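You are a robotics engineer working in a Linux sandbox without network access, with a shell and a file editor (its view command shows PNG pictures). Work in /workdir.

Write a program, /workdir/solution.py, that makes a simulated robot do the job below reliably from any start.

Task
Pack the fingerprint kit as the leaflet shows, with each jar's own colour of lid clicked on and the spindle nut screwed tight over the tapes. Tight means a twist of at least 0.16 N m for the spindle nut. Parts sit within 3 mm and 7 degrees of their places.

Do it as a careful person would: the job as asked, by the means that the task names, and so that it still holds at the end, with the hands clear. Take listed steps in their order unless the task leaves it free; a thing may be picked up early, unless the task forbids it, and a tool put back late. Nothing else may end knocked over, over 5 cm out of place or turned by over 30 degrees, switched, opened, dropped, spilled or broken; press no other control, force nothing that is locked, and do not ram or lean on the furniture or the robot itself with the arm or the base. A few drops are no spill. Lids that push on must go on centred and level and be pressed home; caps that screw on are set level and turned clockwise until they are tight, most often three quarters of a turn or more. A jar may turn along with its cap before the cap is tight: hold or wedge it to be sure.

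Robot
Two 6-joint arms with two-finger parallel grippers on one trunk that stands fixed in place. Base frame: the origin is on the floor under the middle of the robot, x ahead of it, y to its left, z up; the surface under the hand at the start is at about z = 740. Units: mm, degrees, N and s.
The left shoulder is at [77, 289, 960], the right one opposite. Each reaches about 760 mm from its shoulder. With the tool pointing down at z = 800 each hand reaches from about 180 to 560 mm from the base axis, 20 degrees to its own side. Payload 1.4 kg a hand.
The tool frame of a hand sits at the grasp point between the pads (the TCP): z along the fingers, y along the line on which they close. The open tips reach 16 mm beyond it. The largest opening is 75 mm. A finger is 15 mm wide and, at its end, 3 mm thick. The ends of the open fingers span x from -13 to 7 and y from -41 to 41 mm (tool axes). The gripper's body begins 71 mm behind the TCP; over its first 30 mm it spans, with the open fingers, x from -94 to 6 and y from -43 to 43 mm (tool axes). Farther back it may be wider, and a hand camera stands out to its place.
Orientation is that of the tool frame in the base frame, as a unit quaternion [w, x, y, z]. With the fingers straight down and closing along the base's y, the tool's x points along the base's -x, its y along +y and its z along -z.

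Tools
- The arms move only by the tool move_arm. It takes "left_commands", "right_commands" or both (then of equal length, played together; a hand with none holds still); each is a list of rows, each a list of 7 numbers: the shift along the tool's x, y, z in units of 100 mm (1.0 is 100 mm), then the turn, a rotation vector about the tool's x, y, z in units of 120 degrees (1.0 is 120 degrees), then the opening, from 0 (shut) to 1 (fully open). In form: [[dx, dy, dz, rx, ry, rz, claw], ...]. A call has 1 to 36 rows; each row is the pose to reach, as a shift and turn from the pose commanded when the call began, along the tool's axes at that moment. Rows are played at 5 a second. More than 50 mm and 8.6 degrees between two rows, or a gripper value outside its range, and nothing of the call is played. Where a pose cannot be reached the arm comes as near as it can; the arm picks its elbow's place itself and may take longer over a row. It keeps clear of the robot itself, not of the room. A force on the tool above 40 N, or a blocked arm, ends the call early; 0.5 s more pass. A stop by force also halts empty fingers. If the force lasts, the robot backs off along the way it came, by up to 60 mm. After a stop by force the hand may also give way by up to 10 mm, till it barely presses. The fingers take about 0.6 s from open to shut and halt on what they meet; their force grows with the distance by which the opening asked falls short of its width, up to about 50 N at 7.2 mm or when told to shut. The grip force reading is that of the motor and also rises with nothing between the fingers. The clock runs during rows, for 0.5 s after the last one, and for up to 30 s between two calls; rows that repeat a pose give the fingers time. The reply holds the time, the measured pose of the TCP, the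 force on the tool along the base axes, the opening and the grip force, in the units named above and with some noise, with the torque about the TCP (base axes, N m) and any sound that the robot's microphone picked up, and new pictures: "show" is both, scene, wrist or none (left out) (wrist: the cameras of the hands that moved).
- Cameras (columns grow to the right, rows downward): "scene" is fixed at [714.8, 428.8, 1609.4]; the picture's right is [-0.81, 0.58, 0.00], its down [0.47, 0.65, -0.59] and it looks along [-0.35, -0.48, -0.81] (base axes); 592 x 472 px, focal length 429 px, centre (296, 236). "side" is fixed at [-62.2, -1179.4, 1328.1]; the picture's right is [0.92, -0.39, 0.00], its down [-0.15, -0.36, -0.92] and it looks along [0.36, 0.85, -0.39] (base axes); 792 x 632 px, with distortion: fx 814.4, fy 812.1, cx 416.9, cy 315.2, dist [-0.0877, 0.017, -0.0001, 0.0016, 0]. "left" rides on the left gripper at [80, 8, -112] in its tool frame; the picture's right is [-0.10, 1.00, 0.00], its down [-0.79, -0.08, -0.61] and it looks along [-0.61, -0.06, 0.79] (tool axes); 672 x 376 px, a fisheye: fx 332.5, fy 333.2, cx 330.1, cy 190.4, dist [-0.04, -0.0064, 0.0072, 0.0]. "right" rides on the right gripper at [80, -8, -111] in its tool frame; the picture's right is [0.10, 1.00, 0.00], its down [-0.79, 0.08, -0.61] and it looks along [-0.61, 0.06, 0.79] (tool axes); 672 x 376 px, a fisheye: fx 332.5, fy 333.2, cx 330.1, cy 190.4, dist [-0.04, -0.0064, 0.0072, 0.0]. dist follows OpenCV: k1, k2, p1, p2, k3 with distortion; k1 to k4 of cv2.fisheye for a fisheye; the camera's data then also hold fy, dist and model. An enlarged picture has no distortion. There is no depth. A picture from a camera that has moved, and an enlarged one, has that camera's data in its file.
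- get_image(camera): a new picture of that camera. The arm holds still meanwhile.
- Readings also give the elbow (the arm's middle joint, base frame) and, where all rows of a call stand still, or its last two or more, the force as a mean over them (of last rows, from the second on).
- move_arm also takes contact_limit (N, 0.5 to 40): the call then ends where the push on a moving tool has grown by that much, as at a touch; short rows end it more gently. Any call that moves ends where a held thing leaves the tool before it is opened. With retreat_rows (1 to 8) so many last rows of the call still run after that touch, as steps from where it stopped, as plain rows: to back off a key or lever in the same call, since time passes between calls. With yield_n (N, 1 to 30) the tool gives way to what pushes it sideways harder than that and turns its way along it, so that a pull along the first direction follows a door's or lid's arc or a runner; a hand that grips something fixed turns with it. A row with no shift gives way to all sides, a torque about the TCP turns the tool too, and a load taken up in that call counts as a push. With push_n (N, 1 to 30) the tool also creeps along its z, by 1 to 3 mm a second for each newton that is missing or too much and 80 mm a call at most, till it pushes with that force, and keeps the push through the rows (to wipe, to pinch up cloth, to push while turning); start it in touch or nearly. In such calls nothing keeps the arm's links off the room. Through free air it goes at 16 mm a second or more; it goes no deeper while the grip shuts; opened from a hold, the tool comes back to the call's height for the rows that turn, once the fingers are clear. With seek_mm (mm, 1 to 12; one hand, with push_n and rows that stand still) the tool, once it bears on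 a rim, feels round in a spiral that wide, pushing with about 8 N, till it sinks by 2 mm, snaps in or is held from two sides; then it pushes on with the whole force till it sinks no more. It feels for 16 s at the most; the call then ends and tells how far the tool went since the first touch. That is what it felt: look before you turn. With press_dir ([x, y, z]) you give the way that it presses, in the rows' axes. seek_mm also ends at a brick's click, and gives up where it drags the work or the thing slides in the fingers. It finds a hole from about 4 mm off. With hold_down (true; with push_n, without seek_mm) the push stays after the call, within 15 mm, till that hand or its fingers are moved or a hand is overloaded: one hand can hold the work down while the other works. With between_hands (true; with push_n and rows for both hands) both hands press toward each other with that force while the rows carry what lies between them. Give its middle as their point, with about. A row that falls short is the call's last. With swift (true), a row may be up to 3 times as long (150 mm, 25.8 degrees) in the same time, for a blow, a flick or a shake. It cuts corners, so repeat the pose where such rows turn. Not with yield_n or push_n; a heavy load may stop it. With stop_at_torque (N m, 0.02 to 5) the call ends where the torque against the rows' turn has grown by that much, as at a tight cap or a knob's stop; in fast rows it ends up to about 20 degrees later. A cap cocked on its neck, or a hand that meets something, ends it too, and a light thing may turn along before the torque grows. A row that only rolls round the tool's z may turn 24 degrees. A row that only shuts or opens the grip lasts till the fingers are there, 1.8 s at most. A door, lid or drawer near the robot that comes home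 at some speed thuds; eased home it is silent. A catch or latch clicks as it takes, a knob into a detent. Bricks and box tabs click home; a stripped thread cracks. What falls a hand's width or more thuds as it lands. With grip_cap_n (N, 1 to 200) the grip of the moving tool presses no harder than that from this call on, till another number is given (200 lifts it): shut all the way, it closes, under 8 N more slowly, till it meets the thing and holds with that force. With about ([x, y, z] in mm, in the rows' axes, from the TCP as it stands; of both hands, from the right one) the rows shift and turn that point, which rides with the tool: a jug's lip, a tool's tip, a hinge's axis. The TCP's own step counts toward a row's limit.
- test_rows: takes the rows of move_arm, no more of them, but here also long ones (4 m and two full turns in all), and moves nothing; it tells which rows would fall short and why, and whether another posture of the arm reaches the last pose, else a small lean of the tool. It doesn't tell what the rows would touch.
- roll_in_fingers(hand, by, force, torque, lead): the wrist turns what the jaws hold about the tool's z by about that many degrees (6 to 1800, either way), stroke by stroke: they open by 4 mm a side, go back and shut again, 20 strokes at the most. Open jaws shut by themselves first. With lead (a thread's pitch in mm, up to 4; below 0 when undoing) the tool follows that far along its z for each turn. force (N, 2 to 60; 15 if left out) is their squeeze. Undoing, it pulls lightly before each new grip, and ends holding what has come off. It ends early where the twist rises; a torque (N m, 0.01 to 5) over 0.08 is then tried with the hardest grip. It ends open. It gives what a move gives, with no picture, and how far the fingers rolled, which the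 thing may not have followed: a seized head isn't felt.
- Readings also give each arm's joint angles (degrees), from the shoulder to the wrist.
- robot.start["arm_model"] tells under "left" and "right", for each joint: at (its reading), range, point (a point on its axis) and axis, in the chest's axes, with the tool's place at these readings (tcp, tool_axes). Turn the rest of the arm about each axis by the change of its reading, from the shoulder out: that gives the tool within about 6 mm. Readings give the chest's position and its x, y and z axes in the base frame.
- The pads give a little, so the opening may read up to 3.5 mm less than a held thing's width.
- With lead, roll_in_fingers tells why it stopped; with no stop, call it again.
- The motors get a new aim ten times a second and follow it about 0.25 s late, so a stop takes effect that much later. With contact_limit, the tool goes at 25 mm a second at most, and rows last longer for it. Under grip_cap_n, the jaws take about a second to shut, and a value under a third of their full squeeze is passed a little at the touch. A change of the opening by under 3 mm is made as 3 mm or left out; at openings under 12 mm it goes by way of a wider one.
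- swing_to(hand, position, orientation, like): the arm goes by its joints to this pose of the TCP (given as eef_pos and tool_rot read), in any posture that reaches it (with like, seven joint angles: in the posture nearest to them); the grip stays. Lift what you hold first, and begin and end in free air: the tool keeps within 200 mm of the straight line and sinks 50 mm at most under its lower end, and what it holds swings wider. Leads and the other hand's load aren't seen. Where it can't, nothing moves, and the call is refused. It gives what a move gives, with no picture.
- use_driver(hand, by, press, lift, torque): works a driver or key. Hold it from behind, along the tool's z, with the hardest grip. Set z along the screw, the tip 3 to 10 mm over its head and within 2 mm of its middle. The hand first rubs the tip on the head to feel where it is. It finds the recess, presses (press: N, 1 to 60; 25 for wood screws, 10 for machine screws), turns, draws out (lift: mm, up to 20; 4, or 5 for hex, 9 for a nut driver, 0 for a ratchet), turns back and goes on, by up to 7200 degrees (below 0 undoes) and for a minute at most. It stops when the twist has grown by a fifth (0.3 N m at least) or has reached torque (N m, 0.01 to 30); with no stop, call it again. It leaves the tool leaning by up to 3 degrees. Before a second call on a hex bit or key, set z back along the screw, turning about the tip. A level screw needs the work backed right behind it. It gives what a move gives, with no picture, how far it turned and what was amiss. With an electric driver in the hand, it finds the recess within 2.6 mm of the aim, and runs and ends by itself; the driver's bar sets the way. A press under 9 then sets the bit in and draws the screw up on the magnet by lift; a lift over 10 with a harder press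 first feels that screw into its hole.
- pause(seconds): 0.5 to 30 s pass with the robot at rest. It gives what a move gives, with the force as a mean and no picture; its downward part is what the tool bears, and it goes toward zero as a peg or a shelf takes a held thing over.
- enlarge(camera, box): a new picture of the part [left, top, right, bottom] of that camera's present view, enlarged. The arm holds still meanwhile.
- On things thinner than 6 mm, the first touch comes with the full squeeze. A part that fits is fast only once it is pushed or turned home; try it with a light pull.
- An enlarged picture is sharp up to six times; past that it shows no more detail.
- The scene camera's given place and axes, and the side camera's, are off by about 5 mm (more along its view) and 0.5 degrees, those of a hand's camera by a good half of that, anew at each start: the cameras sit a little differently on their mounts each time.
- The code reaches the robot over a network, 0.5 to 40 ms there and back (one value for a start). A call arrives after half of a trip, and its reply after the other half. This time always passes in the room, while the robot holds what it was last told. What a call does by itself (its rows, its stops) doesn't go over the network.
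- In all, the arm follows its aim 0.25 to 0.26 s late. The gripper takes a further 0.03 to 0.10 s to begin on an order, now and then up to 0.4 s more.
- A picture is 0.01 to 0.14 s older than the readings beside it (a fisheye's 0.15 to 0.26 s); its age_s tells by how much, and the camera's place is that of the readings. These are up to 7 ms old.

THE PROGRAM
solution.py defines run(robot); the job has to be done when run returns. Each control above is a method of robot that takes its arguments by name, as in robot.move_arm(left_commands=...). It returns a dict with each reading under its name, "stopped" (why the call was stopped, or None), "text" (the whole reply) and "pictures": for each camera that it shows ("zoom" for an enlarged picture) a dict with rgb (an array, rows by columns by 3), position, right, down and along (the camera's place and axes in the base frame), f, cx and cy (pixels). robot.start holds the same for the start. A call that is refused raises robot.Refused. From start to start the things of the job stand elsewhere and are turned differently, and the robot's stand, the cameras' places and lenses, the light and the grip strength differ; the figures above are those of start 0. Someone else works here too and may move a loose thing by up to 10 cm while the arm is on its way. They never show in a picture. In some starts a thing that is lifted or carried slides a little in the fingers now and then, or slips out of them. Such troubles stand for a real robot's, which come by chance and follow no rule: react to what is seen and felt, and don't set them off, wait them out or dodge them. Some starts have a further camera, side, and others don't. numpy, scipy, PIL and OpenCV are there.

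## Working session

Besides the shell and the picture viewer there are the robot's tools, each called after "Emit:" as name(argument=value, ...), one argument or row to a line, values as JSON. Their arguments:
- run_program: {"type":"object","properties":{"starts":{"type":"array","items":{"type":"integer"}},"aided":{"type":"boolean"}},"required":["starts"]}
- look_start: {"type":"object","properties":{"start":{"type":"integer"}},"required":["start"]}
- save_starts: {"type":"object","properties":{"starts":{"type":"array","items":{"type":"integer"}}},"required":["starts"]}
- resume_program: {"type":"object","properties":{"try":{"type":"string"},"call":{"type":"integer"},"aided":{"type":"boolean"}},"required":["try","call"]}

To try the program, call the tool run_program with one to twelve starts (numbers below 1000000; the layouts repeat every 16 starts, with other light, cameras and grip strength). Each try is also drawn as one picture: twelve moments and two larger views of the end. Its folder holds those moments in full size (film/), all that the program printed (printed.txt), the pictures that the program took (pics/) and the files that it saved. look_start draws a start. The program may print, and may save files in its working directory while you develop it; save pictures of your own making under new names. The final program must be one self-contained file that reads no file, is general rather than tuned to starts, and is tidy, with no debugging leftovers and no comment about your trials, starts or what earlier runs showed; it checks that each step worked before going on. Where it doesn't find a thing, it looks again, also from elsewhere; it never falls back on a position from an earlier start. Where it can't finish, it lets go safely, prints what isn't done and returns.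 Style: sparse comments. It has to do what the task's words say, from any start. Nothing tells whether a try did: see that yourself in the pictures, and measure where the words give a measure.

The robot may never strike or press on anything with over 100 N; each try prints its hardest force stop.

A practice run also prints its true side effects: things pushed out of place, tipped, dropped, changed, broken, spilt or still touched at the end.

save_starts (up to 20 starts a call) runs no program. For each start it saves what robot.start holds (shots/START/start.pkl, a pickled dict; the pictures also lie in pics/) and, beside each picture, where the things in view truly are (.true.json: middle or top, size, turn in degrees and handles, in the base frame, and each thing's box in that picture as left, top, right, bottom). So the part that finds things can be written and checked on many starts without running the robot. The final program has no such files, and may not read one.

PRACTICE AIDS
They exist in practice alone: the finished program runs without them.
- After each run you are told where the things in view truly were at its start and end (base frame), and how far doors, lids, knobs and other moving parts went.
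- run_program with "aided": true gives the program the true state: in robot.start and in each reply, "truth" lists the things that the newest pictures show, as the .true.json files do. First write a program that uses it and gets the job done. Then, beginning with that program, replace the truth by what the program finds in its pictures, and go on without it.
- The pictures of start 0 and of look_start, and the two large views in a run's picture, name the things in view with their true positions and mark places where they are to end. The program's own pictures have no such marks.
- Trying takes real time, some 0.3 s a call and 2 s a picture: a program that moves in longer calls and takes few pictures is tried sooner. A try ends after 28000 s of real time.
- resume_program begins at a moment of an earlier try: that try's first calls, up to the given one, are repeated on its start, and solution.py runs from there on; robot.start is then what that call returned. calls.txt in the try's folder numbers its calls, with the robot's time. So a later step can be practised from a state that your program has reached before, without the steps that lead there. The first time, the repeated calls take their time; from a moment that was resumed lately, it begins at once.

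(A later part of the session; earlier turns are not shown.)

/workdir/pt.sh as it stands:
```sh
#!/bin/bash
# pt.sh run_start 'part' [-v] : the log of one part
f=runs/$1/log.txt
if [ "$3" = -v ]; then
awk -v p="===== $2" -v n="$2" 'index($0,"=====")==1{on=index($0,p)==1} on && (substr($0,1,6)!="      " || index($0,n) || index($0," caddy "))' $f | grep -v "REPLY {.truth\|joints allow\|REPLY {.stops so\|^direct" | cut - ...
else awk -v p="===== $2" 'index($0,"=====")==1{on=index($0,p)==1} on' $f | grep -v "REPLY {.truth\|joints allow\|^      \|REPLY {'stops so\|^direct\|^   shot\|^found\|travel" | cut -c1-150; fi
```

```bash
cd /workdir && ./pt.sh 051_start152 'red jar' | head -70
```

```text
===== red jar 40.63
plan red jar 10.98 left Grip(width=42, tips=25, heading=None) pitch -10.00 heading -24.00 site None q [ 22.92  15.57 142.15  27.79  89.24   2.26]
    lower [-0.11  0.04 -0.62] dq [-0.25  3.67  1.96 -5.42  0.   -0.61] err [ 0.01 -0.27  0.03  0.07 -0.01 -0.25]
    lower [-0.19 -0.01 -0.02] dq [ 0.38  6.21  2.34 -8.66  0.    0.  ] err [-0.05  0.09 -0.11  0.08  0.01  0.06]
  off [ 0.17 -0.1   0.05 -0.06 -0.07 -0.08]
  gripped 41.00
    DOUBT red jar left share 0.51 0.70 merit 5.20 6.61 [  7.87  -4.52   1.28  -6.49 -11.41  -0.18]
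  in hand [  8.25  -4.66   1.7   -6.5  -11.49   0.01] 41.00
  bring 1 8.30 21.83 [37.37 62.23 59.82 66.4  69.77 60.1 ]
  align [ 0.9  -0.09 45.74] 0.34 +- [0.14 0.13 0.47 0.17 0.19 0.77] force [-8.6  5.8 -0.1]
    lower [ 1.62 -0.61 -0.26] dq [-0.05  1.37 -0.05 -1.22  0.    0.  ] err [ 0.01  0.18 -0.34  0.56 -0.01 -0.15]
  align [-1.33 -1.23 34.71] 0.57 +- [0.13 0.11 0.4  0.15 0.18 0.77] force [-2.1  1.   2. ]
    lower [-0.05 -0.22 -0.67] dq [-0.13  0.97  0.59 -0.97  0.    0.  ] err [ 0.07  0.03 -0.26  0.3   0.14  0.07]
  crept 7 24.33 [-0.71  2.83 18.49] force 7.70
  crept 11 18.49 [-1.04  2.77 18.4 ] force 6.00
  RIM
  align [-0.32  0.2  44.93] 0.16 +- [0.13 0.11 0.38 0.13 0.17 0.77] force [ 1.3 -1.3 -2.9]
    lower [0.67 0.47 0.17] dq [-0.37  0.79  1.25 -1.86  0.    0.  ] err [-0.02 -0.01  0.18 -0.1  -0.31  0.03]
  align [-0.04 -0.96 35.06] 0.10 +- [0.12 0.1  0.36 0.13 0.17 0.77] force [-3.4  1.9  1.6]
    lower [-0.45 -0.49  0.46] dq [ 0.45  0.67  1.11 -1.68  0.    0.  ] err [-0.09 -0.41  0.85 -0.66  0.   -0.01]
  crept 7 25.46 [ 0.27  2.4  18.45] force 6.90
  crept 11 18.45 [ 0.28  2.41 18.62] force 5.50
  RIM
  align [-0.27  0.23 45.76] 0.43 +- [0.12 0.1  0.35 0.12 0.17 0.77] force [ 9.1 -6.1 -2.5]
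    lower [-0.15  0.2   0.36] dq [-0.22  0.63  1.72 -2.33  0.    0.  ] err [ 0.02  0.01  0.02 -0.09 -0.03  0.02]
  align [ 0.54 -1.6  35.96] 0.46 +- [0.12 0.1  0.34 0.12 0.16 0.78] force [-5.5  3.   1.5]
    lower [-0.03 -0.11 -0.4 ] dq [ 0.38  0.77  1.06 -1.85  0.    0.  ] err [ 0.05  0.04 -0.22  0.2   0.09 -0.06]
  crept 7 24.60 [ 0.35 -0.48 18.32] force 7.20
  crept 11 18.32 [ 0.15 -0.12 18.49] force 5.90
  RIM
  align [-0.6  -0.67 45.68] 0.30 +- [0.12 0.1  0.34 0.12 0.17 0.78] force [ 3.6 -1.5 -4. ]
    lower [ 0.54  1.07 -1.75] dq [-0.4   0.45  2.23 -2.23  0.    0.  ] err [ 0.03  0.23 -0.62  0.57 -0.33 -0.05]
  align [ 2.19 -1.25 33.13] 0.18 +- [0.12 0.1  0.34 0.12 0.17 0.78] force [ 0.7 -1.3  1.4]
    lower [-0.28  0.04  0.46] dq [ 0.51  0.92  0.29 -1.    0.    0.  ] err [-0.01 -0.22  0.53 -0.44  0.03  0.02]
  crept 7 25.46 [ 0.2   1.32 18.72] force 6.30
  crept 11 18.72 [ 0.11  1.28 18.57] force 6.80
  RIM
  align [ 0.35 -0.09 44.5 ] 0.42 +- [0.12 0.1  0.34 0.12 0.16 0.78] force [ 1.9 -1.1 -3. ]
    lower [ 0.58 -0.88  0.06] dq [ 0.53  0.47  1.81 -2.15  0.    0.  ] err [ 0.   -0.2   0.41 -0.1   0.06 -0.01]
  align [-0.46  1.38 35.08] 0.50 +- [0.12 0.09 0.33 0.12 0.16 0.78] force [ 0.6 -0.3  1.4]
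    lower [ 1.13 -0.47  1.03] dq [-0.35  0.49  1.46 -1.84  0.    0.  ] err [ 0.05  0.22 -0.08  0.2  -0.07 -0.01]
    lower [-0.27 -0.13 -0.02] dq [-0.4   0.64  1.19 -1.68  0.    0.  ] err [-0.01  0.29 -0.56  0.41 -0.   -0.02]
  crept 7 24.98 [ 0.04  3.52 19.06] force 6.60
  crept 12 19.06 [-0.12  3.59 19.09] force 7.00
  RIM
  align [-0.46  0.14 44.82] 0.20 +- [0.12 0.1  0.34 0.11 0.16 0.78] force [ 2.4 -1.5 -3.3]
    lower [ 0.74  0.53 -0.7 ] dq [ 0.17  0.95  0.94 -1.74  0.    0.  ] err [ 0.02  0.03 -0.1   0.17 -0.24 -0.06]
  align [-1.05 -0.22 34.15] 0.22 +- [0.12 0.09 0.33 0.11 0.16 0.79] force [-0.1  0.8  2.2]
    lower [ 0.32 -0.4  -0.05] dq [ 0.16  0.68  0.88 -1.43  0.    0.  ] err [-0.02  0.03 -0.02  0.14  0.02 -0.02]
  crept 7 24.95 [-1.42  2.99 19.67] force 7.10
  crept 12 19.67 [-1.27  3.12 19.59] force 6.20
  RIM
  align [ 0.74  1.1  47.08] 0.64 +- [0.12 0.09 0.34 0.11 0.16 0.79] force [ 8.4 -5.6 -1.7]
    lower [-0.19  0.23 -0.39] dq [-0.05  1.34  0.54 -2.12  0.    0.  ] err [ 0.04 -0.33  0.52 -0.39 -0.    0.03]
  align [-1.28 -0.52 34.81] 0.63 +- [0.11 0.09 0.33 0.11 0.16 0.79] force [-8.8  4.7  0. ]
    lower [-0.47  0.1  -0.59] dq [ 0.05  0.33  1.65 -2.16  0.    0.  ] err [-0.03 -0.31  0.38 -0.33  0.01 -0.05]
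  crept 7 24.41 [-1.51  2.17 18.72] force 5.10
  crept 11 18.72 [-1.43  2.05 18.68] force 6.70
  RIM
FAILURE red jar it does not go in 
  bring 1 8.19 -134.31 [ 63.67  51.31  80.43  49.1  110.64 -66.18]
  align [-1.3   3.73 48.16] 0.60 +- [0.12 0.1  0.33 0.12 0.16 0.79] force [-3.4  7.8  0.2]
    lower [ 0.1   1.51 -0.38] dq [-0.5   1.45  0.72 -1.94  0.    0.  ] err [ 0.02  0.33 -0.79  0.62 -0.23  0.06]
  align [ 1.45 -0.74 34.97] 0.41 +- [0.12 0.1  0.33 0.12 0.16 0.79] force [-0.1 -0.6  1.4]
    lower [-0.61  1.67 -1.13] dq [ 0.47  1.36 -0.03 -1.18  0.    0.  ] err [ 0.08 -0.3   0.32 -0.47  0.09  0.01]
    lower [0.13 0.44 0.18] dq [ 0.4   0.93  0.83 -1.87  0.    0.  ] err [ 0.08 -0.1   0.23 -0.27  0.05 -0.03]
  crept 7 25.18 [ 0.59 -2.89 19.73] force 7.30
  crept 12 19.73 [ 0.72 -3.04 19.69] force 8.00
  RIM
  align [ 0.66 -0.25 44.97] 0.45 +- [0.13 0.1  0.34 0.12 0.16 0.79] force [ 1.  -1.6 -2.9]
```

```bash
cd /workdir && ./pt.sh 051_start153 'spindle nut' | grep -n -B12 -A6 FAILURE | head -50; ./pt.sh 051_start158 'spindle nut' | grep -n -B6 -A3 FAILURE | head -30
```

```text
11-    lower [ 0.02 -0.46 -0.25] dq [-0.78  1.57  1.37 -2.83  0.    0.  ] err [ 0.01 -0.22  0.29 -0.41  0.03 -0.07]
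12-    DOUBT caddy right share 0.92 0.97 merit 4.68 24.26 [-1.57 -2.09 -0.42 -0.18  0.02  0.2 ]
13-  align [ 2.21  1.4  25.51] 0.30 +- [0.32 0.09 0.23 0.16 0.25 0.71] force [0.2 1.  3.1]
14-    lower [-0.43 -1.24 -0.66] dq [ 0.66  0.78  1.76 -2.82  0.    0.  ] err [ 0.12 -0.18  0.18 -0.41 -0.05  0.03]
15-    lower [-0.69 -0.38 -0.25] dq [ 0.03  1.05  1.13 -2.19  0.    0.  ] err [-0.01  0.07 -0.13 -0.03 -0.02 -0.01]
16-  crept 7 14.75 [ 0.52 -0.73  5.5 ] force 9.70
17-  first stroke 90
18-  seated spindle nut [0.07 0.1  5.81] 0.75 caddy [355.01 -20.24 774.28]
19-strokes 15.32 right pitch -0.00 heading 120.02 192.00
20-    lower [ 0.   -0.14 -0.21] dq [ 0.04  1.51  2.91 -4.1   0.    0.  ] err [ 0.01  0.12 -0.17  0.26  0.02  0.05]
21-    lower [ 0.57 -0.13 -0.36] dq [ 0.49  1.97  2.97 -4.98  0.96  0.  ] err [ 0.1  -0.08  0.07  0.01  0.07  0.31]
22-  gripped 34.20
23:FAILURE spindle nut row 1 steps farther than a row can; nothing moved 
24-gone []
25-strokes 17.43 right pitch -0.00 heading 83.99 168.00
26-    lower [ 0.76 -0.61 -0.11] dq [-0.55  1.27  2.59 -3.89  0.    0.  ] err [ 0.06 -0.03 -0.01  0.12  0.    0.2 ]
27-    lower [ 0.54 -0.34  0.3 ] dq [ 0.52  1.75  3.03 -4.66  0.    0.  ] err [ 0.08  0.03  0.02  0.05 -0.   -0.02]
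28-  gripped 34.60
29-  stroke [ 0.2  -0.25  5.74] head -83.10 T [ 0.   -0.35  0.06] w 34.60 
15-  first stroke 90
16-  seated spindle nut [0.11 0.07 4.43] 0.99 caddy [403.97 -61.75 774.  ]
17-strokes 15.18 right pitch -0.00 heading 106.57 192.00
18-    lower [-1.15 -0.01 -2.44] dq [ 0.13  0.49  3.86 -4.52  0.    0.  ] err [ 0.03 -0.05 -0.47  0.29  0.1   0.35]
19-    lower [ 0.04 -0.04  1.21] dq [ 0.33  1.28  3.08 -4.82  0.92  0.  ] err [ 0.07  0.13  0.11 -0.24  0.13  0.02]
20-  gripped 34.50
21:FAILURE spindle nut row 1 steps farther than a row can; nothing moved 
22-gone []
23-strokes 17.94 right pitch -0.00 heading 82.56 180.00
24-    lower [ 1.34 -1.31  0.75] dq [-0.36  0.69  3.17 -4.35  0.    0.  ] err [ 0.15 -0.    0.16 -0.05 -0.01  0.37]
```

```bash
cd /workdir && ./pt.sh 051_start152 'red jar' -v | head -64 | cut -c1-130; cat mm.py mz.py
```

```text
===== red jar 40.63
plan red jar 10.98 left Grip(width=42, tips=25, heading=None) pitch -10.00 heading -24.00 site None q [ 22.92  15.57 142.15  27.79
  travel left [218.89 233.26 831.86] via 0.00 831.86 800.00 1.65 [1.   0.99 1.  ]
      left caddy ok share 0.85 n 235 of 277 sur 1.37 [-0.45 -0.47  0.91 -0.1   0.06  0.01]
      left red jar ok share 0.77 n 134 of 173 sur 1.17 [ 0.02  0.42  0.15  0.02 -0.03 -0.03]
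   shot 47 t 188.00
    lower [-0.11  0.04 -0.62] dq [-0.25  3.67  1.96 -5.42  0.   -0.61] err [ 0.01 -0.27  0.03  0.07 -0.01 -0.25]
      left caddy ok share 0.85 n 222 of 261 sur 1.31 [ 0.15  0.55 -0.13  0.04 -0.04 -0.07]
      left red jar ok share 0.68 n 117 of 171 sur 1.50 [ 0.18 -0.22 -0.09 -0.02 -0.01 -0.01]
   shot 48 t 190.00
    lower [-0.19 -0.01 -0.02] dq [ 0.38  6.21  2.34 -8.66  0.    0.  ] err [-0.05  0.09 -0.11  0.08  0.01  0.06]
  off [ 0.17 -0.1   0.05 -0.06 -0.07 -0.08]
  gripped 41.00
      left caddy ok share 0.84 n 217 of 260 sur 0.95 [-0.2   0.    0.37 -0.02  0.03 -0.04]
      left red jar ok share 0.51 n 74 of 146 sur 0.75 [ 0.64 -0.19  0.24  0.07 -0.03  0.  ]
    DOUBT red jar left share 0.51 0.70 merit 5.20 6.61 [  7.87  -4.52   1.28  -6.49 -11.41  -0.18]
   shot 49 t 195.70
  in hand [  8.25  -4.66   1.7   -6.5  -11.49   0.01] 41.00
  bring 1 8.30 21.83 [37.37 62.23 59.82 66.4  69.77 60.1 ]
  travel left [354.19 -27.4  840.34] via 0.00 860.59 360.00 1.15 [0.45 0.74 0.45]
      left caddy ok share 0.92 n 381 of 414 sur 2.28 [-0.37  0.04  0.74 -0.02 -0.06 -0.06]
      left red jar ok share 0.71 n 112 of 158 sur 0.62 [-0.06 -0.03 -0.18 -0.09  0.05 -0.  ]
   shot 50 t 203.40
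  align [ 0.9  -0.09 45.74] 0.34 +- [0.14 0.13 0.47 0.17 0.19 0.77] force [-8.6  5.8 -0.1]
    lower [ 1.62 -0.61 -0.26] dq [-0.05  1.37 -0.05 -1.22  0.    0.  ] err [ 0.01  0.18 -0.34  0.56 -0.01 -0.15]
      left caddy ok share 0.95 n 379 of 399 sur 1.88 [ 0.17 -0.06 -0.07  0.03 -0.11  0.02]
      left red jar ok share 0.72 n 114 of 158 sur 0.25 [ 0.01 -0.03  0.   -0.02  0.03  0.  ]
   shot 51 t 205.70
  align [-1.33 -1.23 34.71] 0.57 +- [0.13 0.11 0.4  0.15 0.18 0.77] force [-2.1  1.   2. ]
    lower [-0.05 -0.22 -0.67] dq [-0.13  0.97  0.59 -0.97  0.    0.  ] err [ 0.07  0.03 -0.26  0.3   0.14  0.07]
  crept 7 24.33 [-0.71  2.83 18.49] force 7.70
  crept 11 18.49 [-1.04  2.77 18.4 ] force 6.00
  RIM
      left caddy ok share 0.93 n 384 of 413 sur 1.50 [ 0.15  0.01  0.25 -0.02 -0.03 -0.07]
      left red jar ok share 0.72 n 113 of 158 sur 0.25 [-0.05  0.   -0.02  0.01  0.06  0.  ]
   shot 52 t 215.30
  align [-0.32  0.2  44.93] 0.16 +- [0.13 0.11 0.38 0.13 0.17 0.77] force [ 1.3 -1.3 -2.9]
    lower [0.67 0.47 0.17] dq [-0.37  0.79  1.25 -1.86  0.    0.  ] err [-0.02 -0.01  0.18 -0.1  -0.31  0.03]
      left caddy ok share 0.94 n 382 of 404 sur 1.26 [ 0.28  0.16  0.02  0.03 -0.08 -0.02]
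      left red jar ok share 0.73 n 115 of 158 sur 0.27 [-0.01 -0.   -0.01  0.    0.06  0.  ]
   shot 53 t 217.80
  align [-0.04 -0.96 35.06] 0.10 +- [0.12 0.1  0.36 0.13 0.17 0.77] force [-3.4  1.9  1.6]
    lower [-0.45 -0.49  0.46] dq [ 0.45  0.67  1.11 -1.68  0.    0.  ] err [-0.09 -0.41  0.85 -0.66  0.   -0.01]
  crept 7 25.46 [ 0.27  2.4  18.45] force 6.90
  crept 11 18.45 [ 0.28  2.41 18.62] force 5.50
  RIM
      left caddy ok share 0.92 n 386 of 417 sur 1.77 [ 0.04 -0.03  0.74 -0.    0.01  0.  ]
      left red jar ok share 0.71 n 112 of 158 sur 0.39 [-0.07 -0.   -0.02  0.    0.08  0.  ]
   shot 54 t 227.70
  align [-0.27  0.23 45.76] 0.43 +- [0.12 0.1  0.35 0.12 0.17 0.77] force [ 9.1 -6.1 -2.5]
    lower [-0.15  0.2   0.36] dq [-0.22  0.63  1.72 -2.33  0.    0.  ] err [ 0.02  0.01  0.02 -0.09 -0.03  0.02]
      left caddy ok share 0.96 n 388 of 405 sur 2.06 [ 0.14  0.08 -0.57 -0.   -0.05 -0.03]
      left red jar ok share 0.73 n 116 of 158 sur 0.44 [ 0.   -0.01  0.03 -0.02  0.06  0.  ]
   shot 55 t 230.30
  align [ 0.54 -1.6  35.96] 0.46 +- [0.12 0.1  0.34 0.12 0.16 0.78] force [-5.5  3.   1.5]
    lower [-0.03 -0.11 -0.4 ] dq [ 0.38  0.77  1.06 -1.85  0.    0.  ] err [ 0.05  0.04 -0.22  0.2   0.09 -0.06]
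  crept 7 24.60 [ 0.35 -0.48 18.32] force 7.20
  crept 11 18.32 [ 0.15 -0.12 18.49] force 5.90
  RIM
      left caddy ok share 0.93 n 383 of 410 sur 0.54 [ 0.15  0.14 -0.1   0.03 -0.05  0.01]
      left red jar ok share 0.73 n 115 of 158 sur 0.48 [-0.08  0.01 -0.06 -0.01  0.05  0.  ]
   shot 56 t 240.10
  align [-0.6  -0.67 45.68] 0.30 +- [0.12 0.1  0.34 0.12 0.17 0.78] force [ 3.6 -1.5 -4. ]
    lower [ 0.54  1.07 -1.75] dq [-0.4   0.45  2.23 -2.23  0.    0.  ] err [ 0.03  0.23 -0.62  0.57 -0.33 -0.05]
import cv2,numpy as np,sys
# mm.py run cols start:shot ... : montage over several starts
run,cols=sys.argv[1],int(sys.argv[2]);ims=[]
for a in sys.argv[3:]:
    r,n=a.split(':');im=cv2.imread('runs/%s_start%s/s%03d.jpg'%(run,r,int(n)))
    if im is None: continue
    if im.shape[1]==1008: im=im[:470,180:830]
    else: im=cv2.resize(im,None,fx=470/im.shape[0],fy=470/im.shape[0],interpolation=cv2.INTER_AREA);im=np.pad(im,((0,0),(0,max(0,650-im.shape[1])),(0,0)))[:470,:650]
    im=im.copy();cv2.putText(im,a,(5,20),0,0.7,(0,255,255),2);ims.append(im)
while len(ims)%cols: ims.append(0*ims[0])
cv2.imwrite('v/m.png',np.vstack([np.hstack(ims[i:i+cols]) for i in range(0,len(ims),cols)]))
import cv2,numpy as np,sys
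# mz.py run cols x0,y0,x1,y1,scale start:shot ...
run,cols=sys.argv[1],int(sys.argv[2]);x0,y0,x1,y1,k=map(float,sys.argv[3].split(','));ims=[]
for a in sys.argv[4:]:
    r,n=a.split(':');im=cv2.imread('runs/%s_start%s/s%03d.jpg'%(run,r,int(n)))
    if im is None: continue
    im=cv2.resize(im[int(y0):int(y1),int(x0):int(x1)],None,fx=k,fy=k,interpolation=cv2.INTER_CUBIC);cv2.putText(im,a,(5,20),0,0.7,(0,255,255),2);ims.append(im)
while len(ims)%cols: ims.append(0*ims[0])
cv2.imwrite('v/m.png',np.vstack([np.hstack(ims[i:i+cols]) for i in range(0,len(ims),cols)]))
```

```bash
cd /workdir && python3 mz.py 051 3 330,100,700,420,1.6 152:48 152:49 152:50; ./pt.sh 051_start152 'red jar' | tail -22
```

```text
  crept 7 26.04 [-1.25 -3.16 20.54] force 6.70
  RIM
FAILURE red jar it does not go in 
  bring 1 2.57 -30.17 [ 26.75  27.88 131.6   39.    91.92   0.96]
  colour 0.60 share [0.32, 0.64] [162, 92]
plan red jar 11.13 left Grip(width=42, tips=25, heading=None) pitch -5.00 heading 29.83 site None q [  7.8    5.45 152.42  21.36  85.91  41.  ]
    DOUBT caddy left share 0.87 0.87 merit 19.46 19.51 [-0.27 -2.39 -0.86 -0.05 -0.09  0.31]
    DOUBT red jar left share 0.75 0.73 merit 10.39 11.71 [-4.46  3.6   0.14  0.01  0.01  0.  ]
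    lower [ 0.56  0.09 -0.22] dq [-1.3   3.38  3.53 -6.48  0.   -1.  ] err [-0.04 -0.23  0.17 -0.08 -0.05  0.13]
    lower [-1.01  0.13  0.36] dq [  0.36   7.3    3.2  -10.69   0.     0.  ] err [ 0.05  0.02  0.06 -0.41 -0.01  0.09]
  off [ 0.79  0.59 -0.29 -0.16  0.26  0.23]
  gripped 41.00
  in hand [ 0.66  0.57  0.3  -0.07  0.13  0.26] 41.00
  bring 1 5.92 -74.42 [ 52.61  57.14  63.04  59.44  90.46 -18.83]
  align [-0.82  2.48 47.73] 0.88 +- [0.2  0.13 0.39 0.14 0.17 0.71] force [-5.3  7.9 -0.9]
    lower [-0.71 -1.05  0.48] dq [ 0.11  0.81  1.59 -2.15  0.9   0.  ] err [ 0.03 -0.1   0.35 -0.19  0.38 -0.04]
  align [-0.63  0.7  35.66] 0.50 +- [0.18 0.12 0.35 0.13 0.16 0.71] force [-1.2  0.2  1.3]
    lower [ 0.1   1.29 -0.13] dq [-0.39  0.63  1.35 -1.81  0.    0.  ] err [-0.03  0.03 -0.15 -0.02 -0.39 -0.03]
    lower [-0.22 -0.43  0.29] dq [-0.3   0.61  0.98 -1.61  0.    0.  ] err [-0.04  0.12 -0.13  0.12  0.04  0.05]
  crept 7 25.29 [-0.63  0.06 13.82] force 2.20
  crept 7 13.82 [-0.67 -0.19  1.98] force 1.80
  seated red jar [ 0.83 -0.17 -0.09] 0.67 caddy [319.18 -46.92 774.4 ]
```

View /workdir/v/m.png

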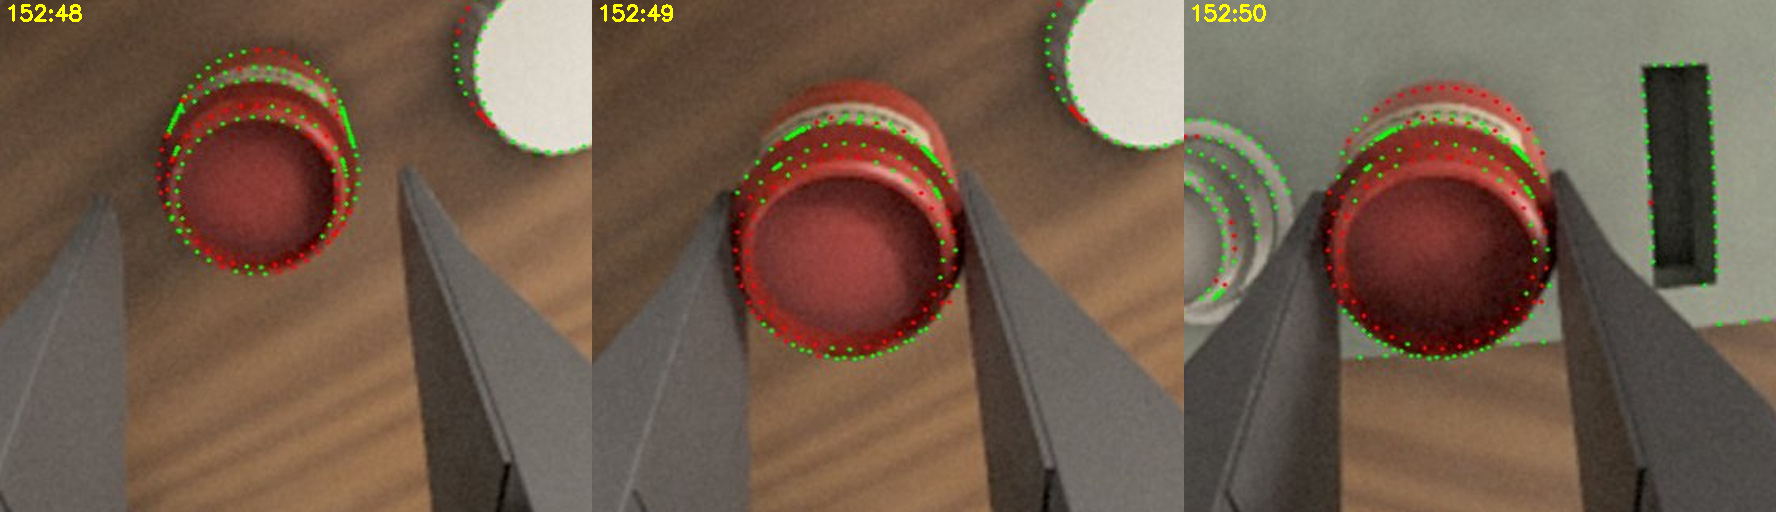

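```bash
cd /workdir && ./pt.sh 051_start155 'spindle nut' | grep -v "    lower\|stroke \|gripped" | head -90 | cut -c1-135
```

```text
===== spindle nut 78.11
plan spindle nut 11.20 right Grip(width=36, tips=4, heading=None) pitch -25.00 heading 24.00 site None q [ 24.5   33.47 130.77  38.62  
    DOUBT spindle nut right share 0.67 0.77 merit 11.89 14.21 [-0.79  0.64 -0.12 -0.01 -0.04 -0.  ]
  off [-0.63 -0.18  0.51  0.38  0.06  0.23]
  in hand [ 0.14  0.38  1.    0.71 -0.22  0.04] 33.90
  bring 1 5.43 176.20 [  73.07   55.91   60.66   53.75  114.55 -106.06]
  align [-2.03 -0.41 38.48] 0.29 +- [0.13 0.11 0.5  0.34 0.31 0.71] force [ -2.1 -10.1  -0.6]
    DOUBT spindle nut right share 0.60 0.77 merit 9.10 9.66 [  2.83   1.11   1.72   6.69 -14.36   0.17]
  align [-0.08  2.06 28.54] 15.95 +- [0.14 0.14 0.66 0.44 0.38 0.76] force [ 0.3 -1.   1.7]
  crept 7 14.37 [-0.46 -1.38 12.75] force 5.70
    REPLY {'the right tool went since the first touch': [-1.6, 1.5, -0.7]} ["right hand out of reach, approached as far as the arm can:
  sought [ 2.48  0.63 10.9 ]
  RIM
    DOUBT spindle nut right share 0.71 0.82 merit 6.77 9.06 [0.82 0.27 1.86 0.04 0.   0.  ]
  align [-2.35  1.17 34.47] 0.91 +- [0.3  0.19 0.69 0.63 0.99 0.79] force [ 0.   0.7 -3.3]
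  align [ 0.59 -0.52 25.16] 0.47 +- [0.3  0.19 0.54 0.63 1.01 0.79] force [-1.4  0.2  2.5]
  crept 7 15.47 [-1.1  -1.71 14.92] force 6.90
    REPLY {'the right tool went since the first touch': [-3.1, -0.8, -1.0]} ["right hand out of reach, approached as far as the arm can
  sought [-1.71  0.79 12.41]
  RIM
  align [-0.16  0.16 35.6 ] 0.34 +- [0.3  0.19 0.48 0.64 1.02 0.79] force [-0.4 -2.7 -2.8]
  align [ 1.15 -1.02 23.58] 0.35 +- [0.3  0.19 0.44 0.64 1.03 0.79] force [-0.8 -4.4  1.7]
  crept 7 15.27 [ 0.44 -2.46 14.6 ] force 7.20
    REPLY {'the right tool went since the first touch': [-2.8, -0.5, -0.8]} ["right hand out of reach, approached as far as the arm can
  sought [ 0.26 -0.67 12.31]
  RIM
  NOT SEEN in hand
  align [-1.25 -0.04 34.76] 0.40 +- [0.35 0.21 0.48 0.66 1.06 0.79] force [ 0.5  2.6 -1.9]
    DOUBT spindle nut side share 0.43 0.95 merit -0.97 19.30 [-3.54 -1.9  -1.57 -7.26 13.18  0.13]
  watched [-1.32 -4.1  33.35] 15.04
  align [ 1.69  0.99 24.66] 0.30 +- [0.1  0.09 0.28 0.21 0.28 0.85] force [-2.8 -9.9  0.2]
  crept 7 15.82 [ 2.27 -1.63 11.27] force 6.70
    REPLY {'the right tool went since the first touch': [0.7, 0.9, -0.1]} ['the right tool went since the first touch: [0.7, 0.9, -0.1]
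  sought [ 2.07 -4.52 10.27]
  RIM
  align [-1.3   0.31 33.11] 0.36 +- [0.11 0.09 0.32 0.21 0.28 0.86] force [ 0.4 -0.2 -3.7]
    DOUBT spindle nut right share 0.63 0.77 merit 11.33 11.84 [  2.65   0.94   0.94   6.13 -13.58   0.02]
  align [ 0.58  3.73 24.43] 15.17 +- [0.13 0.13 0.65 0.41 0.37 0.9 ] force [2.3 4.  0.6]
  crept 7 17.31 [-1.45 -1.46 12.47] force 5.20
    REPLY {'the right tool went since the first touch': [-0.8, 1.4, -0.4]} ["right hand out of reach, approached as far as the arm can:
  sought [ 0.86 -0.44  9.99]
  crept 3 9.99 [ 1.31 -0.33 10.47] force 7.40
    REPLY {'the right tool went since the first touch': [-0.6, 2.1, -0.4]} ["right hand out of reach, approached as far as the arm can:
  sought [ 3.13  0.02 10.24]
  RIM
    DOUBT spindle nut right share 0.73 0.82 merit 7.25 9.63 [ 0.67  0.15  0.73 -0.1   0.25  0.  ]
  align [-0.97  1.06 34.45] 0.45 +- [0.29 0.18 0.69 0.6  0.99 0.92] force [-0.7 -1.2 -2.4]
  align [-0.59  0.7  26.26] 0.47 +- [0.29 0.17 0.53 0.61 1.   0.92] force [-0.2 -1.1  2.6]
  crept 7 16.67 [-1.92 -0.41 13.29] force 5.40
    REPLY {'the right tool went since the first touch': [-1.8, -0.7, -0.6]} ["right hand out of reach, approached as far as the arm can
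  sought [-1.98  1.18 11.32]
  RIM
    DOUBT spindle nut right share 0.79 0.86 merit 15.80 16.80 [ 0.06  0.02 -0.18  0.02 -0.02  0.  ]
  align [-0.22  1.01 33.42] 0.38 +- [0.37 0.21 0.68 0.74 1.32 0.94] force [ 0.1  7.6 -1.7]
    DOUBT spindle nut right share 0.79 0.75 merit 15.86 18.42 [-2.59 -1.03  0.1  -4.25 10.14  0.02]
  align [-0.29 -3.93 25.79] 10.99 +- [0.15 0.12 0.66 0.36 0.44 1.  ] force [-1.1 -1.   2.3]
  crept 7 14.36 [-2.26 -3.11 12.37] force 6.10
    REPLY {'the right tool went since the first touch': [0.4, 0.5, 0.0]} ['the right tool went since the first touch: [0.4, 0.5, 0.0]']
  sought [-2.12 -5.05 11.29]
  RIM
FAILURE spindle nut it does not go in 
  bring 1 7.83 -58.16 [ 47.7   53.72  67.88  46.47  61.09 106.78]
  align [-0.35 -2.14 40.42] 0.89 +- [0.17 0.15 0.54 0.38 0.5  1.  ] force [-4.2 -3.8  0.7]
  align [ 0.2  -2.58 25.83] 0.58 +- [0.17 0.14 0.47 0.4  0.57 1.  ] force [-0.1  0.2  2. ]
  watched [ 0.24 -2.62 25.74] 0.58
  crept 7 15.68 [0.7  1.33 6.96] force 6.30
  seated spindle nut [0.22 0.04 8.06] 0.08 caddy [369.37  41.82 773.96]
strokes 15.45 left pitch -5.00 heading 69.50 192.00
    DOUBT caddy left share 0.85 0.93 merit 11.87 16.38 [ 0.01 -1.65  0.14  0.25 -0.04  0.7 ]
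    DOUBT caddy left share 0.86 0.96 merit 3.99 17.61 [ 0.36 -1.41  0.09  0.27 -0.07  0.8 ]
    DOUBT caddy left share 0.87 0.91 merit 8.96 18.15 [-0.25 -1.19  1.45  0.21  0.2   0.69]
    DOUBT caddy left share 0.91 0.96 merit 19.34 22.96 [-0.41 -1.48  0.6   0.23  0.15  0.54]
    DOUBT caddy left share 0.87 0.92 merit 9.32 16.97 [ 0.23 -0.92 -0.19  0.29 -0.09  0.7 ]
    DOUBT caddy left share 0.86 0.96 merit 12.92 19.14 [ 0.05 -1.23  0.19  0.26  0.    0.63]
    DOUBT caddy left share 0.87 0.96 merit 14.27 22.70 [-0.38 -1.76  0.42  0.21  0.16  0.64]
    DOUBT caddy left share 0.92 0.97 merit 8.29 19.66 [ 0.08 -1.88  0.49  0.26  0.05  0.74]
    DOUBT caddy left share 0.94 0.95 merit 10.33 18.71 [ 0.37 -1.71  0.31  0.24  0.01  0.7 ]
    DOUBT caddy left share 0.87 0.97 merit 13.58 23.60 [-0.76 -1.54  0.41  0.2   0.14  0.69]
    DOUBT caddy left share 0.87 0.91 merit 15.04 17.50 [ 0.17 -0.46  0.02  0.25 -0.02  0.5 ]
    REPLY {'stopped': 'stopped in row 22 (left hand): the torque grew by the amount asked; the commanded pose is now the measured one',
    DOUBT caddy left share 0.93 0.97 merit 15.92 21.69 [-0.39 -2.01  0.66  0.11  0.13  0.66]
    REPLY {'stopped': 'stopped in row 4 (left hand): the torque grew by the amount asked; the commanded pose is now the measured one', 
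```

```bash
cd /workdir && ./pt.sh 051_start155 'spindle nut' -v | grep -n "shot\|DOUBT\|spindle nut \(ok\|NO\)" | head -36 | cut -c1-120
```

```text
4:      right spindle nut ok share 0.67 n 40 of 60 sur 1.70 [-0.8   0.26 -0.14  0.04  0.12 -0.05]
5:    DOUBT spindle nut right share 0.67 0.77 merit 11.89 14.21 [-0.79  0.64 -0.12 -0.01 -0.04 -0.  ]
6:   shot 100 t 567.30
8:      right spindle nut ok share 0.65 n 39 of 60 sur 1.23 [ 0.16 -0.22 -0.12 -0.02 -0.03  0.01]
9:   shot 101 t 569.10
13:      right spindle nut ok share 0.75 n 36 of 48 sur 1.31 [-0.65  0.03  0.36  0.65 -0.07  0.01]
14:   shot 102 t 574.20
19:      right spindle nut ok share 0.62 n 31 of 50 sur 1.44 [-0.15 -0.17  0.16 -0.05 -0.13 -0.  ]
20:   shot 103 t 589.00
24:      right spindle nut ok share 0.60 n 30 of 50 sur 1.34 [-0.1  -0.1  -0.31 -0.04 -0.2  -0.  ]
25:    DOUBT spindle nut right share 0.60 0.77 merit 9.10 9.66 [  2.83   1.11   1.72   6.69 -14.36   0.17]
26:   shot 104 t 591.30
35:      right spindle nut ok share 0.71 n 24 of 47 sur 2.93 [ 0.22  0.07  0.37 -0.5   0.93 -0.03]
36:    DOUBT spindle nut right share 0.71 0.82 merit 6.77 9.06 [0.82 0.27 1.86 0.04 0.   0.  ]
37:   shot 105 t 619.90
41:      right spindle nut ok share 0.86 n 24 of 34 sur 0.77 [-0.02 -0.04 -0.44 -0.04  0.1  -0.  ]
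42:   shot 106 t 622.00
50:      right spindle nut ok share 0.82 n 23 of 34 sur 0.27 [-0.07 -0.02 -0.11 -0.05  0.12 -0.  ]
51:   shot 107 t 645.80
55:      right spindle nut ok share 0.86 n 24 of 34 sur 0.57 [ 0.03 -0.01 -0.21 -0.04  0.08 -0.  ]
56:   shot 108 t 647.80
64:      right spindle nut NO share 0.68 n 19 of 34 sur 0.59 [ 0.04 -0.   -0.21 -0.01 -0.01 -0.  ]
65:   shot 109 t 671.50
69:   shot 110 t 671.50
71:      side spindle nut NO share 0.43 n 16 of 36 sur 2.30 [-0.51 -0.29 -0.91 -0.68  0.88 -0.06]
72:    DOUBT spindle nut side share 0.43 0.95 merit -0.97 19.30 [-3.54 -1.9  -1.57 -7.26 13.18  0.13]
73:   shot 111 t 671.50
77:      right spindle nut ok share 0.69 n 33 of 48 sur 1.52 [ 0.01  0.39 -0.14  0.05  0.03  0.06]
78:   shot 112 t 675.80
86:      right spindle nut ok share 0.69 n 33 of 48 sur 0.28 [-0.01 -0.01  0.06  0.04 -0.05 -0.  ]
87:   shot 113 t 699.40
91:      right spindle nut ok share 0.63 n 31 of 49 sur 0.77 [-0.04  0.01  0.05  0.13 -0.21 -0.  ]
92:    DOUBT spindle nut right share 0.63 0.77 merit 11.33 11.84 [  2.65   0.94   0.94   6.13 -13.58   0.02]
93:   shot 114 t 701.50
106:      right spindle nut ok share 0.73 n 22 of 48 sur 2.51 [ 0.33  0.12  0.2  -0.23  0.48 -0.01]
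107:    DOUBT spindle nut right share 0.73 0.82 merit 7.25 9.63 [ 0.67  0.15  0.73 -0.1   0.25  0.  ]
```

```bash
cd /workdir && python3 mz.py 051 4 400,160,640,380,2 155:102 155:103 155:104 155:105 155:112 155:113 155:114 155:106
```

```text
(no output)
```

View /workdir/v/m.png

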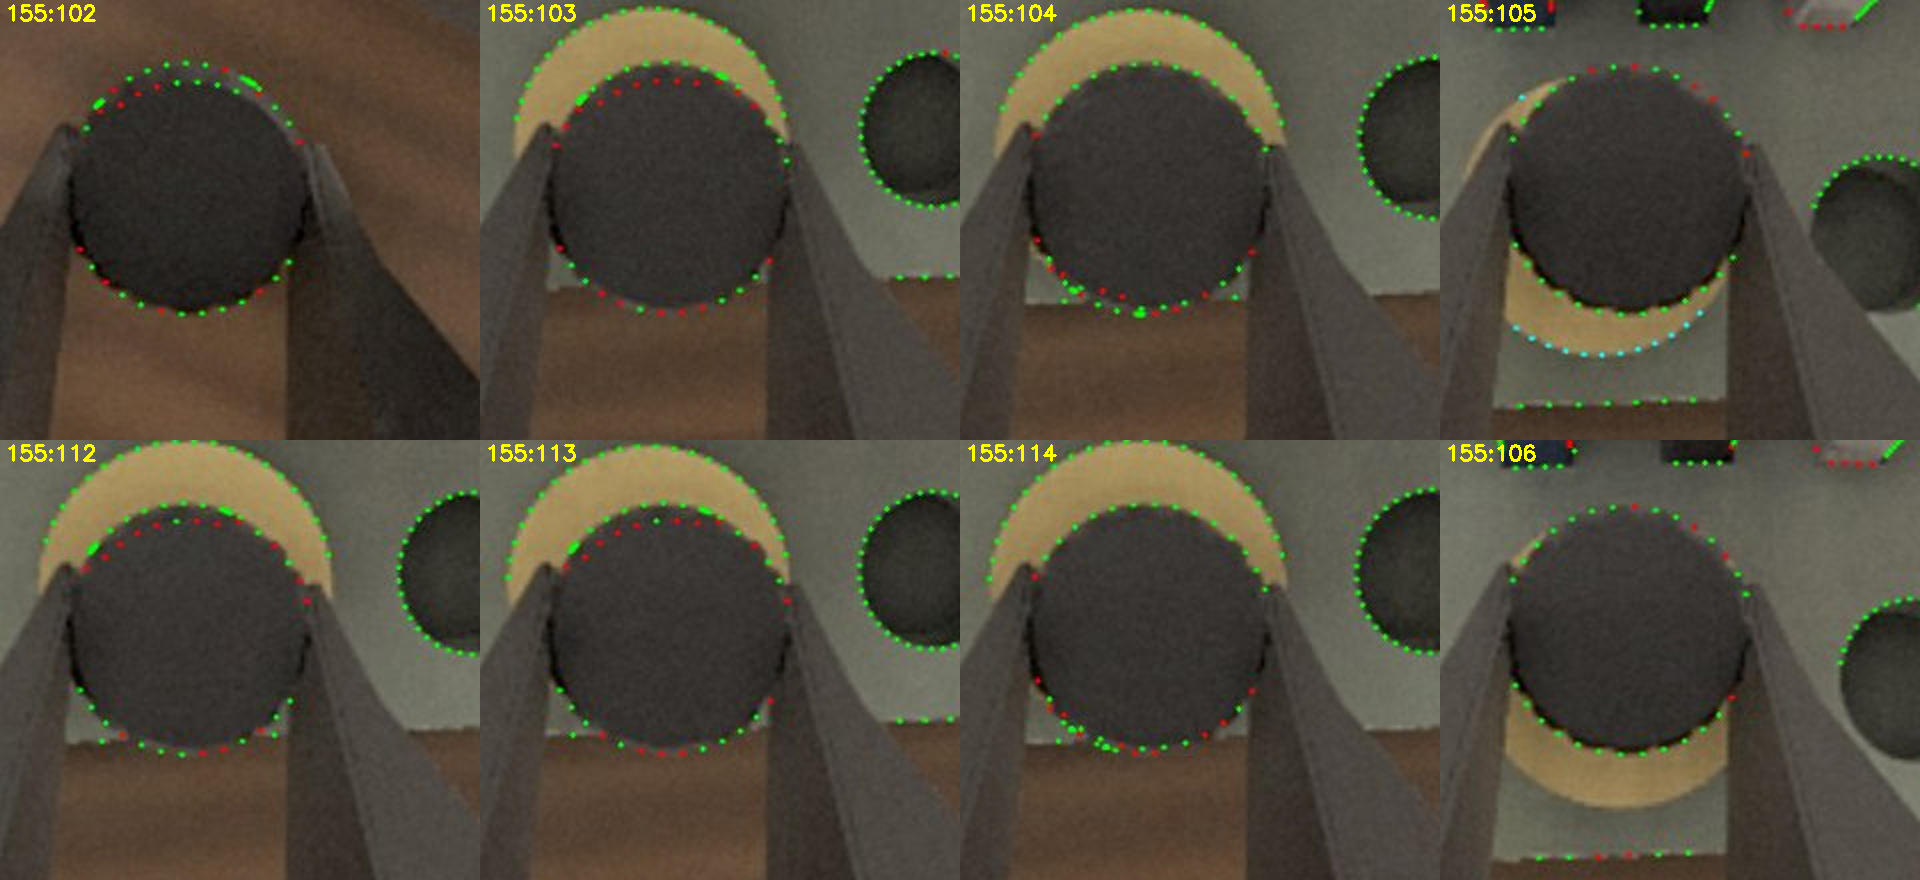

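```bash
cd /workdir && cat bench.py t45.py t46.py; ./pt.sh 051_start156 'lower tape' | grep -v "    lower" | head -40 | cut -c1-170
```

```text
from offl import *
from inhand import collect
import sys
if not os.path.exists('v/in050.pkl'): pickle.dump(collect('050_*'),open('v/in050.pkl','wb'))
L=pickle.load(open('v/in050.pkl','rb'))
W=Packer(R(0));World.save=lambda *a:0;World.dump=lambda *a,**k:0;verbose(False)
W1=R(0);W1.start['pictures'].pop('side');W1=Packer(W1)
os.chdir('/tmp')
def load(run,h,f):
    d=pickle.load(open(f'/workdir/runs/{run}/{h}','rb'));w=W if len(d['belief']['mean'])==len(W.belief.mean) else W1
    args=w.restore(f'/workdir/runs/{run}/{h}');arm=next(a for a in w.arms if a.name==args[0])
    return w,arm,w.parts[args[1]],load_pic(f)
def truth_of(w,part):
    t=list(w.truth);c=[x for x in t if 'caddy' in x['name']]
    if not c or norm(part.pose[:2,3]-w.seat(part)[:2,3])>12 or part.name in('red lid','spindle nut'): return
    top=part.shape.solids[:,2]+part.shape.solids[:,5]
    o=[x for x in t if 'caddy' not in x['name'] and norm(np.array(x['centre'])[:2]-part.pose[:2,3])<15]
    if not o: return
    o=max(o,key=lambda x:x['centre'][2])
    if o['tilt']>90: return
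    return np.array(o['centre'])+w.caddy.pose[:3,3]+[0,0,14]-c[0]['centre'],o['size'][2],o['tilt']
def inhand_err(w,arm,part,T):
    tr=truth_of(w,part)
    if tr is None: return np.full(3,np.nan)
    return spin(Z,-heading_of(arm.pose))[:3,:3]@(locus(T,tr[1]/2*Z)-tr[0])
def pitch_of(arm,part): return np.degrees(np.arcsin(-inverse(part.local(arm.belief.mean))[2,0]))
from bench import *
import h_job, multiprocessing as mp
L=L+pickle.load(open('/workdir/v/in049.pkl','rb'))
CASES={'none':[0]*6,'s4':[0,0,-4,0,0,0],'s7':[.5,0,-7,0,1,0],'s14':[-1,0,-14,0,-2,0],'p6':[0,0,0,0,6,0],'p-12':[0,0,0,0,-12,0],'p25':[0,0,0,0,25,0]}
want=sys.argv[1].split(',') if len(sys.argv)>1 else list(CASES)
def one(item):
    i,(run,h,f,name,k)=item
    w,arm,part,pic=load(run,h,f);b=w.belief;m,c=b.mean.copy(),b.cov.copy()
    ref=w.observe(arm,pic,[part])[part]
    if not ref.good or ref.surprise>3 or ref.share<0.55 or '144' in run and name=='black lid': return []
    R0=part.local(b.mean);out=[];kind=name.split()[-1].replace('box','cards')+('f' if part.kind.shape in(CARD,INK) and arm.width<30 else '')
    for case in want:
        if (i+len(case))%(1 if kind in("cardsf",) else 2 if kind in("nut","wand") else 5) and case!="none": continue
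        b.mean,b.cov=m.copy(),c.copy();b.mean[part.block]-=CASES[case]
        doubts=h_job.SLIPS if hasattr(h_job,'FIRST') or k else h_job.KNOCKS
        fit=w.observe(arm,pic,[part],{part:[(part.block,*d) for d in doubts]})[part]
        e=(inverse(R0)@part.local(b.mean))[:3,3]
        out.append((case,kind,'unseen' if not fit.good else 'bad' if norm(e[:2])>1.6 or abs(e[2])>2.2 else 'ok',run,h,k,e,fit.share,pitch_of(arm,part)))
    return out
items=[(i,x) for i,x in enumerate(L) if x[4]<3 and (len(sys.argv)<3 or any(s in x[3] for s in sys.argv[2].split(",")))]
with mp.Pool(2) as p: rows=sum(p.map(one,items,20),[])
pickle.dump(rows,open('/workdir/v/t45.pkl','wb'))
kinds=sorted({r[1] for r in rows});print('bad/unseen/n',kinds)
for case in want: print('%5s'%case,*['%9s'%('%d/%d/%d'%tuple(sum(r[0]==case and r[1]==kind and r[2] in s for r in rows) for s in('bad','unseen','bad unseen ok'))) for kind in kinds])
from bench import *
import h_job
L=L+pickle.load(open('/workdir/v/in049.pkl','rb'))
CASES={'none':[0]*6,'s4':[0,0,-4,0,0,0],'s7':[.5,0,-7,0,1,0],'s14':[-1,0,-14,0,-2,0],'p6':[0,0,0,0,6,0],'p-12':[0,0,0,0,-12,0],'p25':[0,0,0,0,25,0]}
rows=[r for r in pickle.load(open('/workdir/v/t45.pkl','rb')) if r[0] in sys.argv[1].split(',') and r[2]!='ok' and (len(sys.argv)<3 or r[1] in sys.argv[2].split(','))]
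rows=rows[::len(rows)//16+1];ims=[]
for case,kind,res,run,h,k,e,share,pitch in rows:
    f=next(x[2] for x in L if x[:2]==(run,h));w,arm,part,pic=load(run,h,f);b=w.belief;m,c=b.mean.copy(),b.cov.copy()
    ref=w.observe(arm,pic,[part])[part];pic=load_pic(f)
    b.mean,b.cov=m.copy(),c.copy();b.mean[part.block]-=CASES[case]
    fit=w.observe(arm,pic,[part],{part:[(part.block,*d) for d in (h_job.SLIPS if hasattr(h_job,'FIRST') or k else h_job.KNOCKS)]})[part]
    print(case,kind,res,run,h,k,e,'share %.2f ref %.2f sur %.1f ref %.1f pitch %.0f'%(fit.share,ref.share,fit.surprise,ref.surprise,pitch))
    if not hasattr(pic,'drawn'): continue
    for u,v in pic.project(apply(ref.pose,ref.rows[:,0]))*1.5+.25: cv2.circle(pic.drawn,(int(u*4),int(v*4)),2,(255,0,255),-1,cv2.LINE_AA,2)
    im=pic.drawn[20:460,320:710].copy();cv2.putText(im,'%s %s %s'%(run[-3:],h[:4],case),(5,20),0,0.6,(0,255,255),2);ims.append(im)
while len(ims)%5: ims.append(0*ims[0])
cv2.imwrite('/workdir/v/m.png',np.vstack([np.hstack(ims[i:i+5]) for i in range(0,len(ims),5)]))
===== lower tape 74.32
plan lower tape 7.72 right Grip(width=54, tips=5, heading=None) pitch 10.00 heading -24.00 site None q [-18.61  18.02 139.09  10.75  91.03   4.47]
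  off [-0.01  0.42 -0.37  0.11  0.02  0.52]
  gripped 52.50
    DOUBT lower tape right share 0.23 0.87 merit -10.03 15.98 [  1.99  -0.54 -16.03   1.14   1.03  -0.01]
  in hand [  1.15  -0.14 -16.32   1.13   1.05   0.72] 51.50
  bring 1 2.44 11.00 [ 8.02 50.64 69.33 46.47 89.84 -4.13]
    REPLY {'stopped': 'stopped in row 18 (right hand): the held thing left the tool; the commanded pose is now the measured one', 'heard': 'thud', 'st
FAILURE lower tape the arm was stopped on its way 
gone ['lower tape']
plan lower tape 10.20 right Grip(width=54, tips=5, heading=None) pitch 25.00 heading 12.00 site None q [  7.4   20.89 138.5   -6.49  87.83  -5.27]
  colour 0.14 share [0.2, 0.24, 0.24] [132, 110, 112]
FAILURE lower tape it is not where it was seen 
gone ['lower tape']
plan lower tape 11.35 right Grip(width=54, tips=5, heading=None) pitch 25.00 heading -24.00 site None q [  9.83  19.62 139.78  -2.7  103.56  30.35]
  colour 0.20 share [0.22, 0.16, 0.3] [105, 88, 77]
FAILURE lower tape it is not where it was seen 
gone ['lower tape']
plan lower tape 13.24 right Grip(width=54, tips=5, heading=None) pitch 10.00 heading -0.00 site None q [  8.08  21.16 135.02  11.95  91.2    7.09]
  off [-0.58  0.01 -0.42 -0.34  0.13 -0.02]
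  gripped 53.10
  in hand [ 1.06  0.05  0.68 -0.23 -0.58 -0.11] 53.10
  bring 1 3.88 65.91 [  9.05  54.32  66.22  52.25  81.54 -57.63]
  align [-0.65 -0.57 87.89] 0.35 +- [0.22 0.09 0.25 0.16 0.18 0.71] force [-11.2  -0.3  -2.1]
    DOUBT caddy right share 0.72 0.77 merit 12.15 13.25 [-0.32 -0.64 -0.82 -0.07  0.27  0.28]
  align [-0.24  0.94 62.41] 0.37 +- [0.2  0.11 0.24 0.14 0.19 0.71] force [-2.1 -0.3  1.5]
  crept 7 51.42 [-0.62  0.53 43.07] force 2.30
  crept 29 43.07 [-0.73  0.67 -1.07] force 7.90
  seated lower tape [ 0.69  0.23 -0.28] 0.26 caddy [ 501.39 -111.51  774.18]
```

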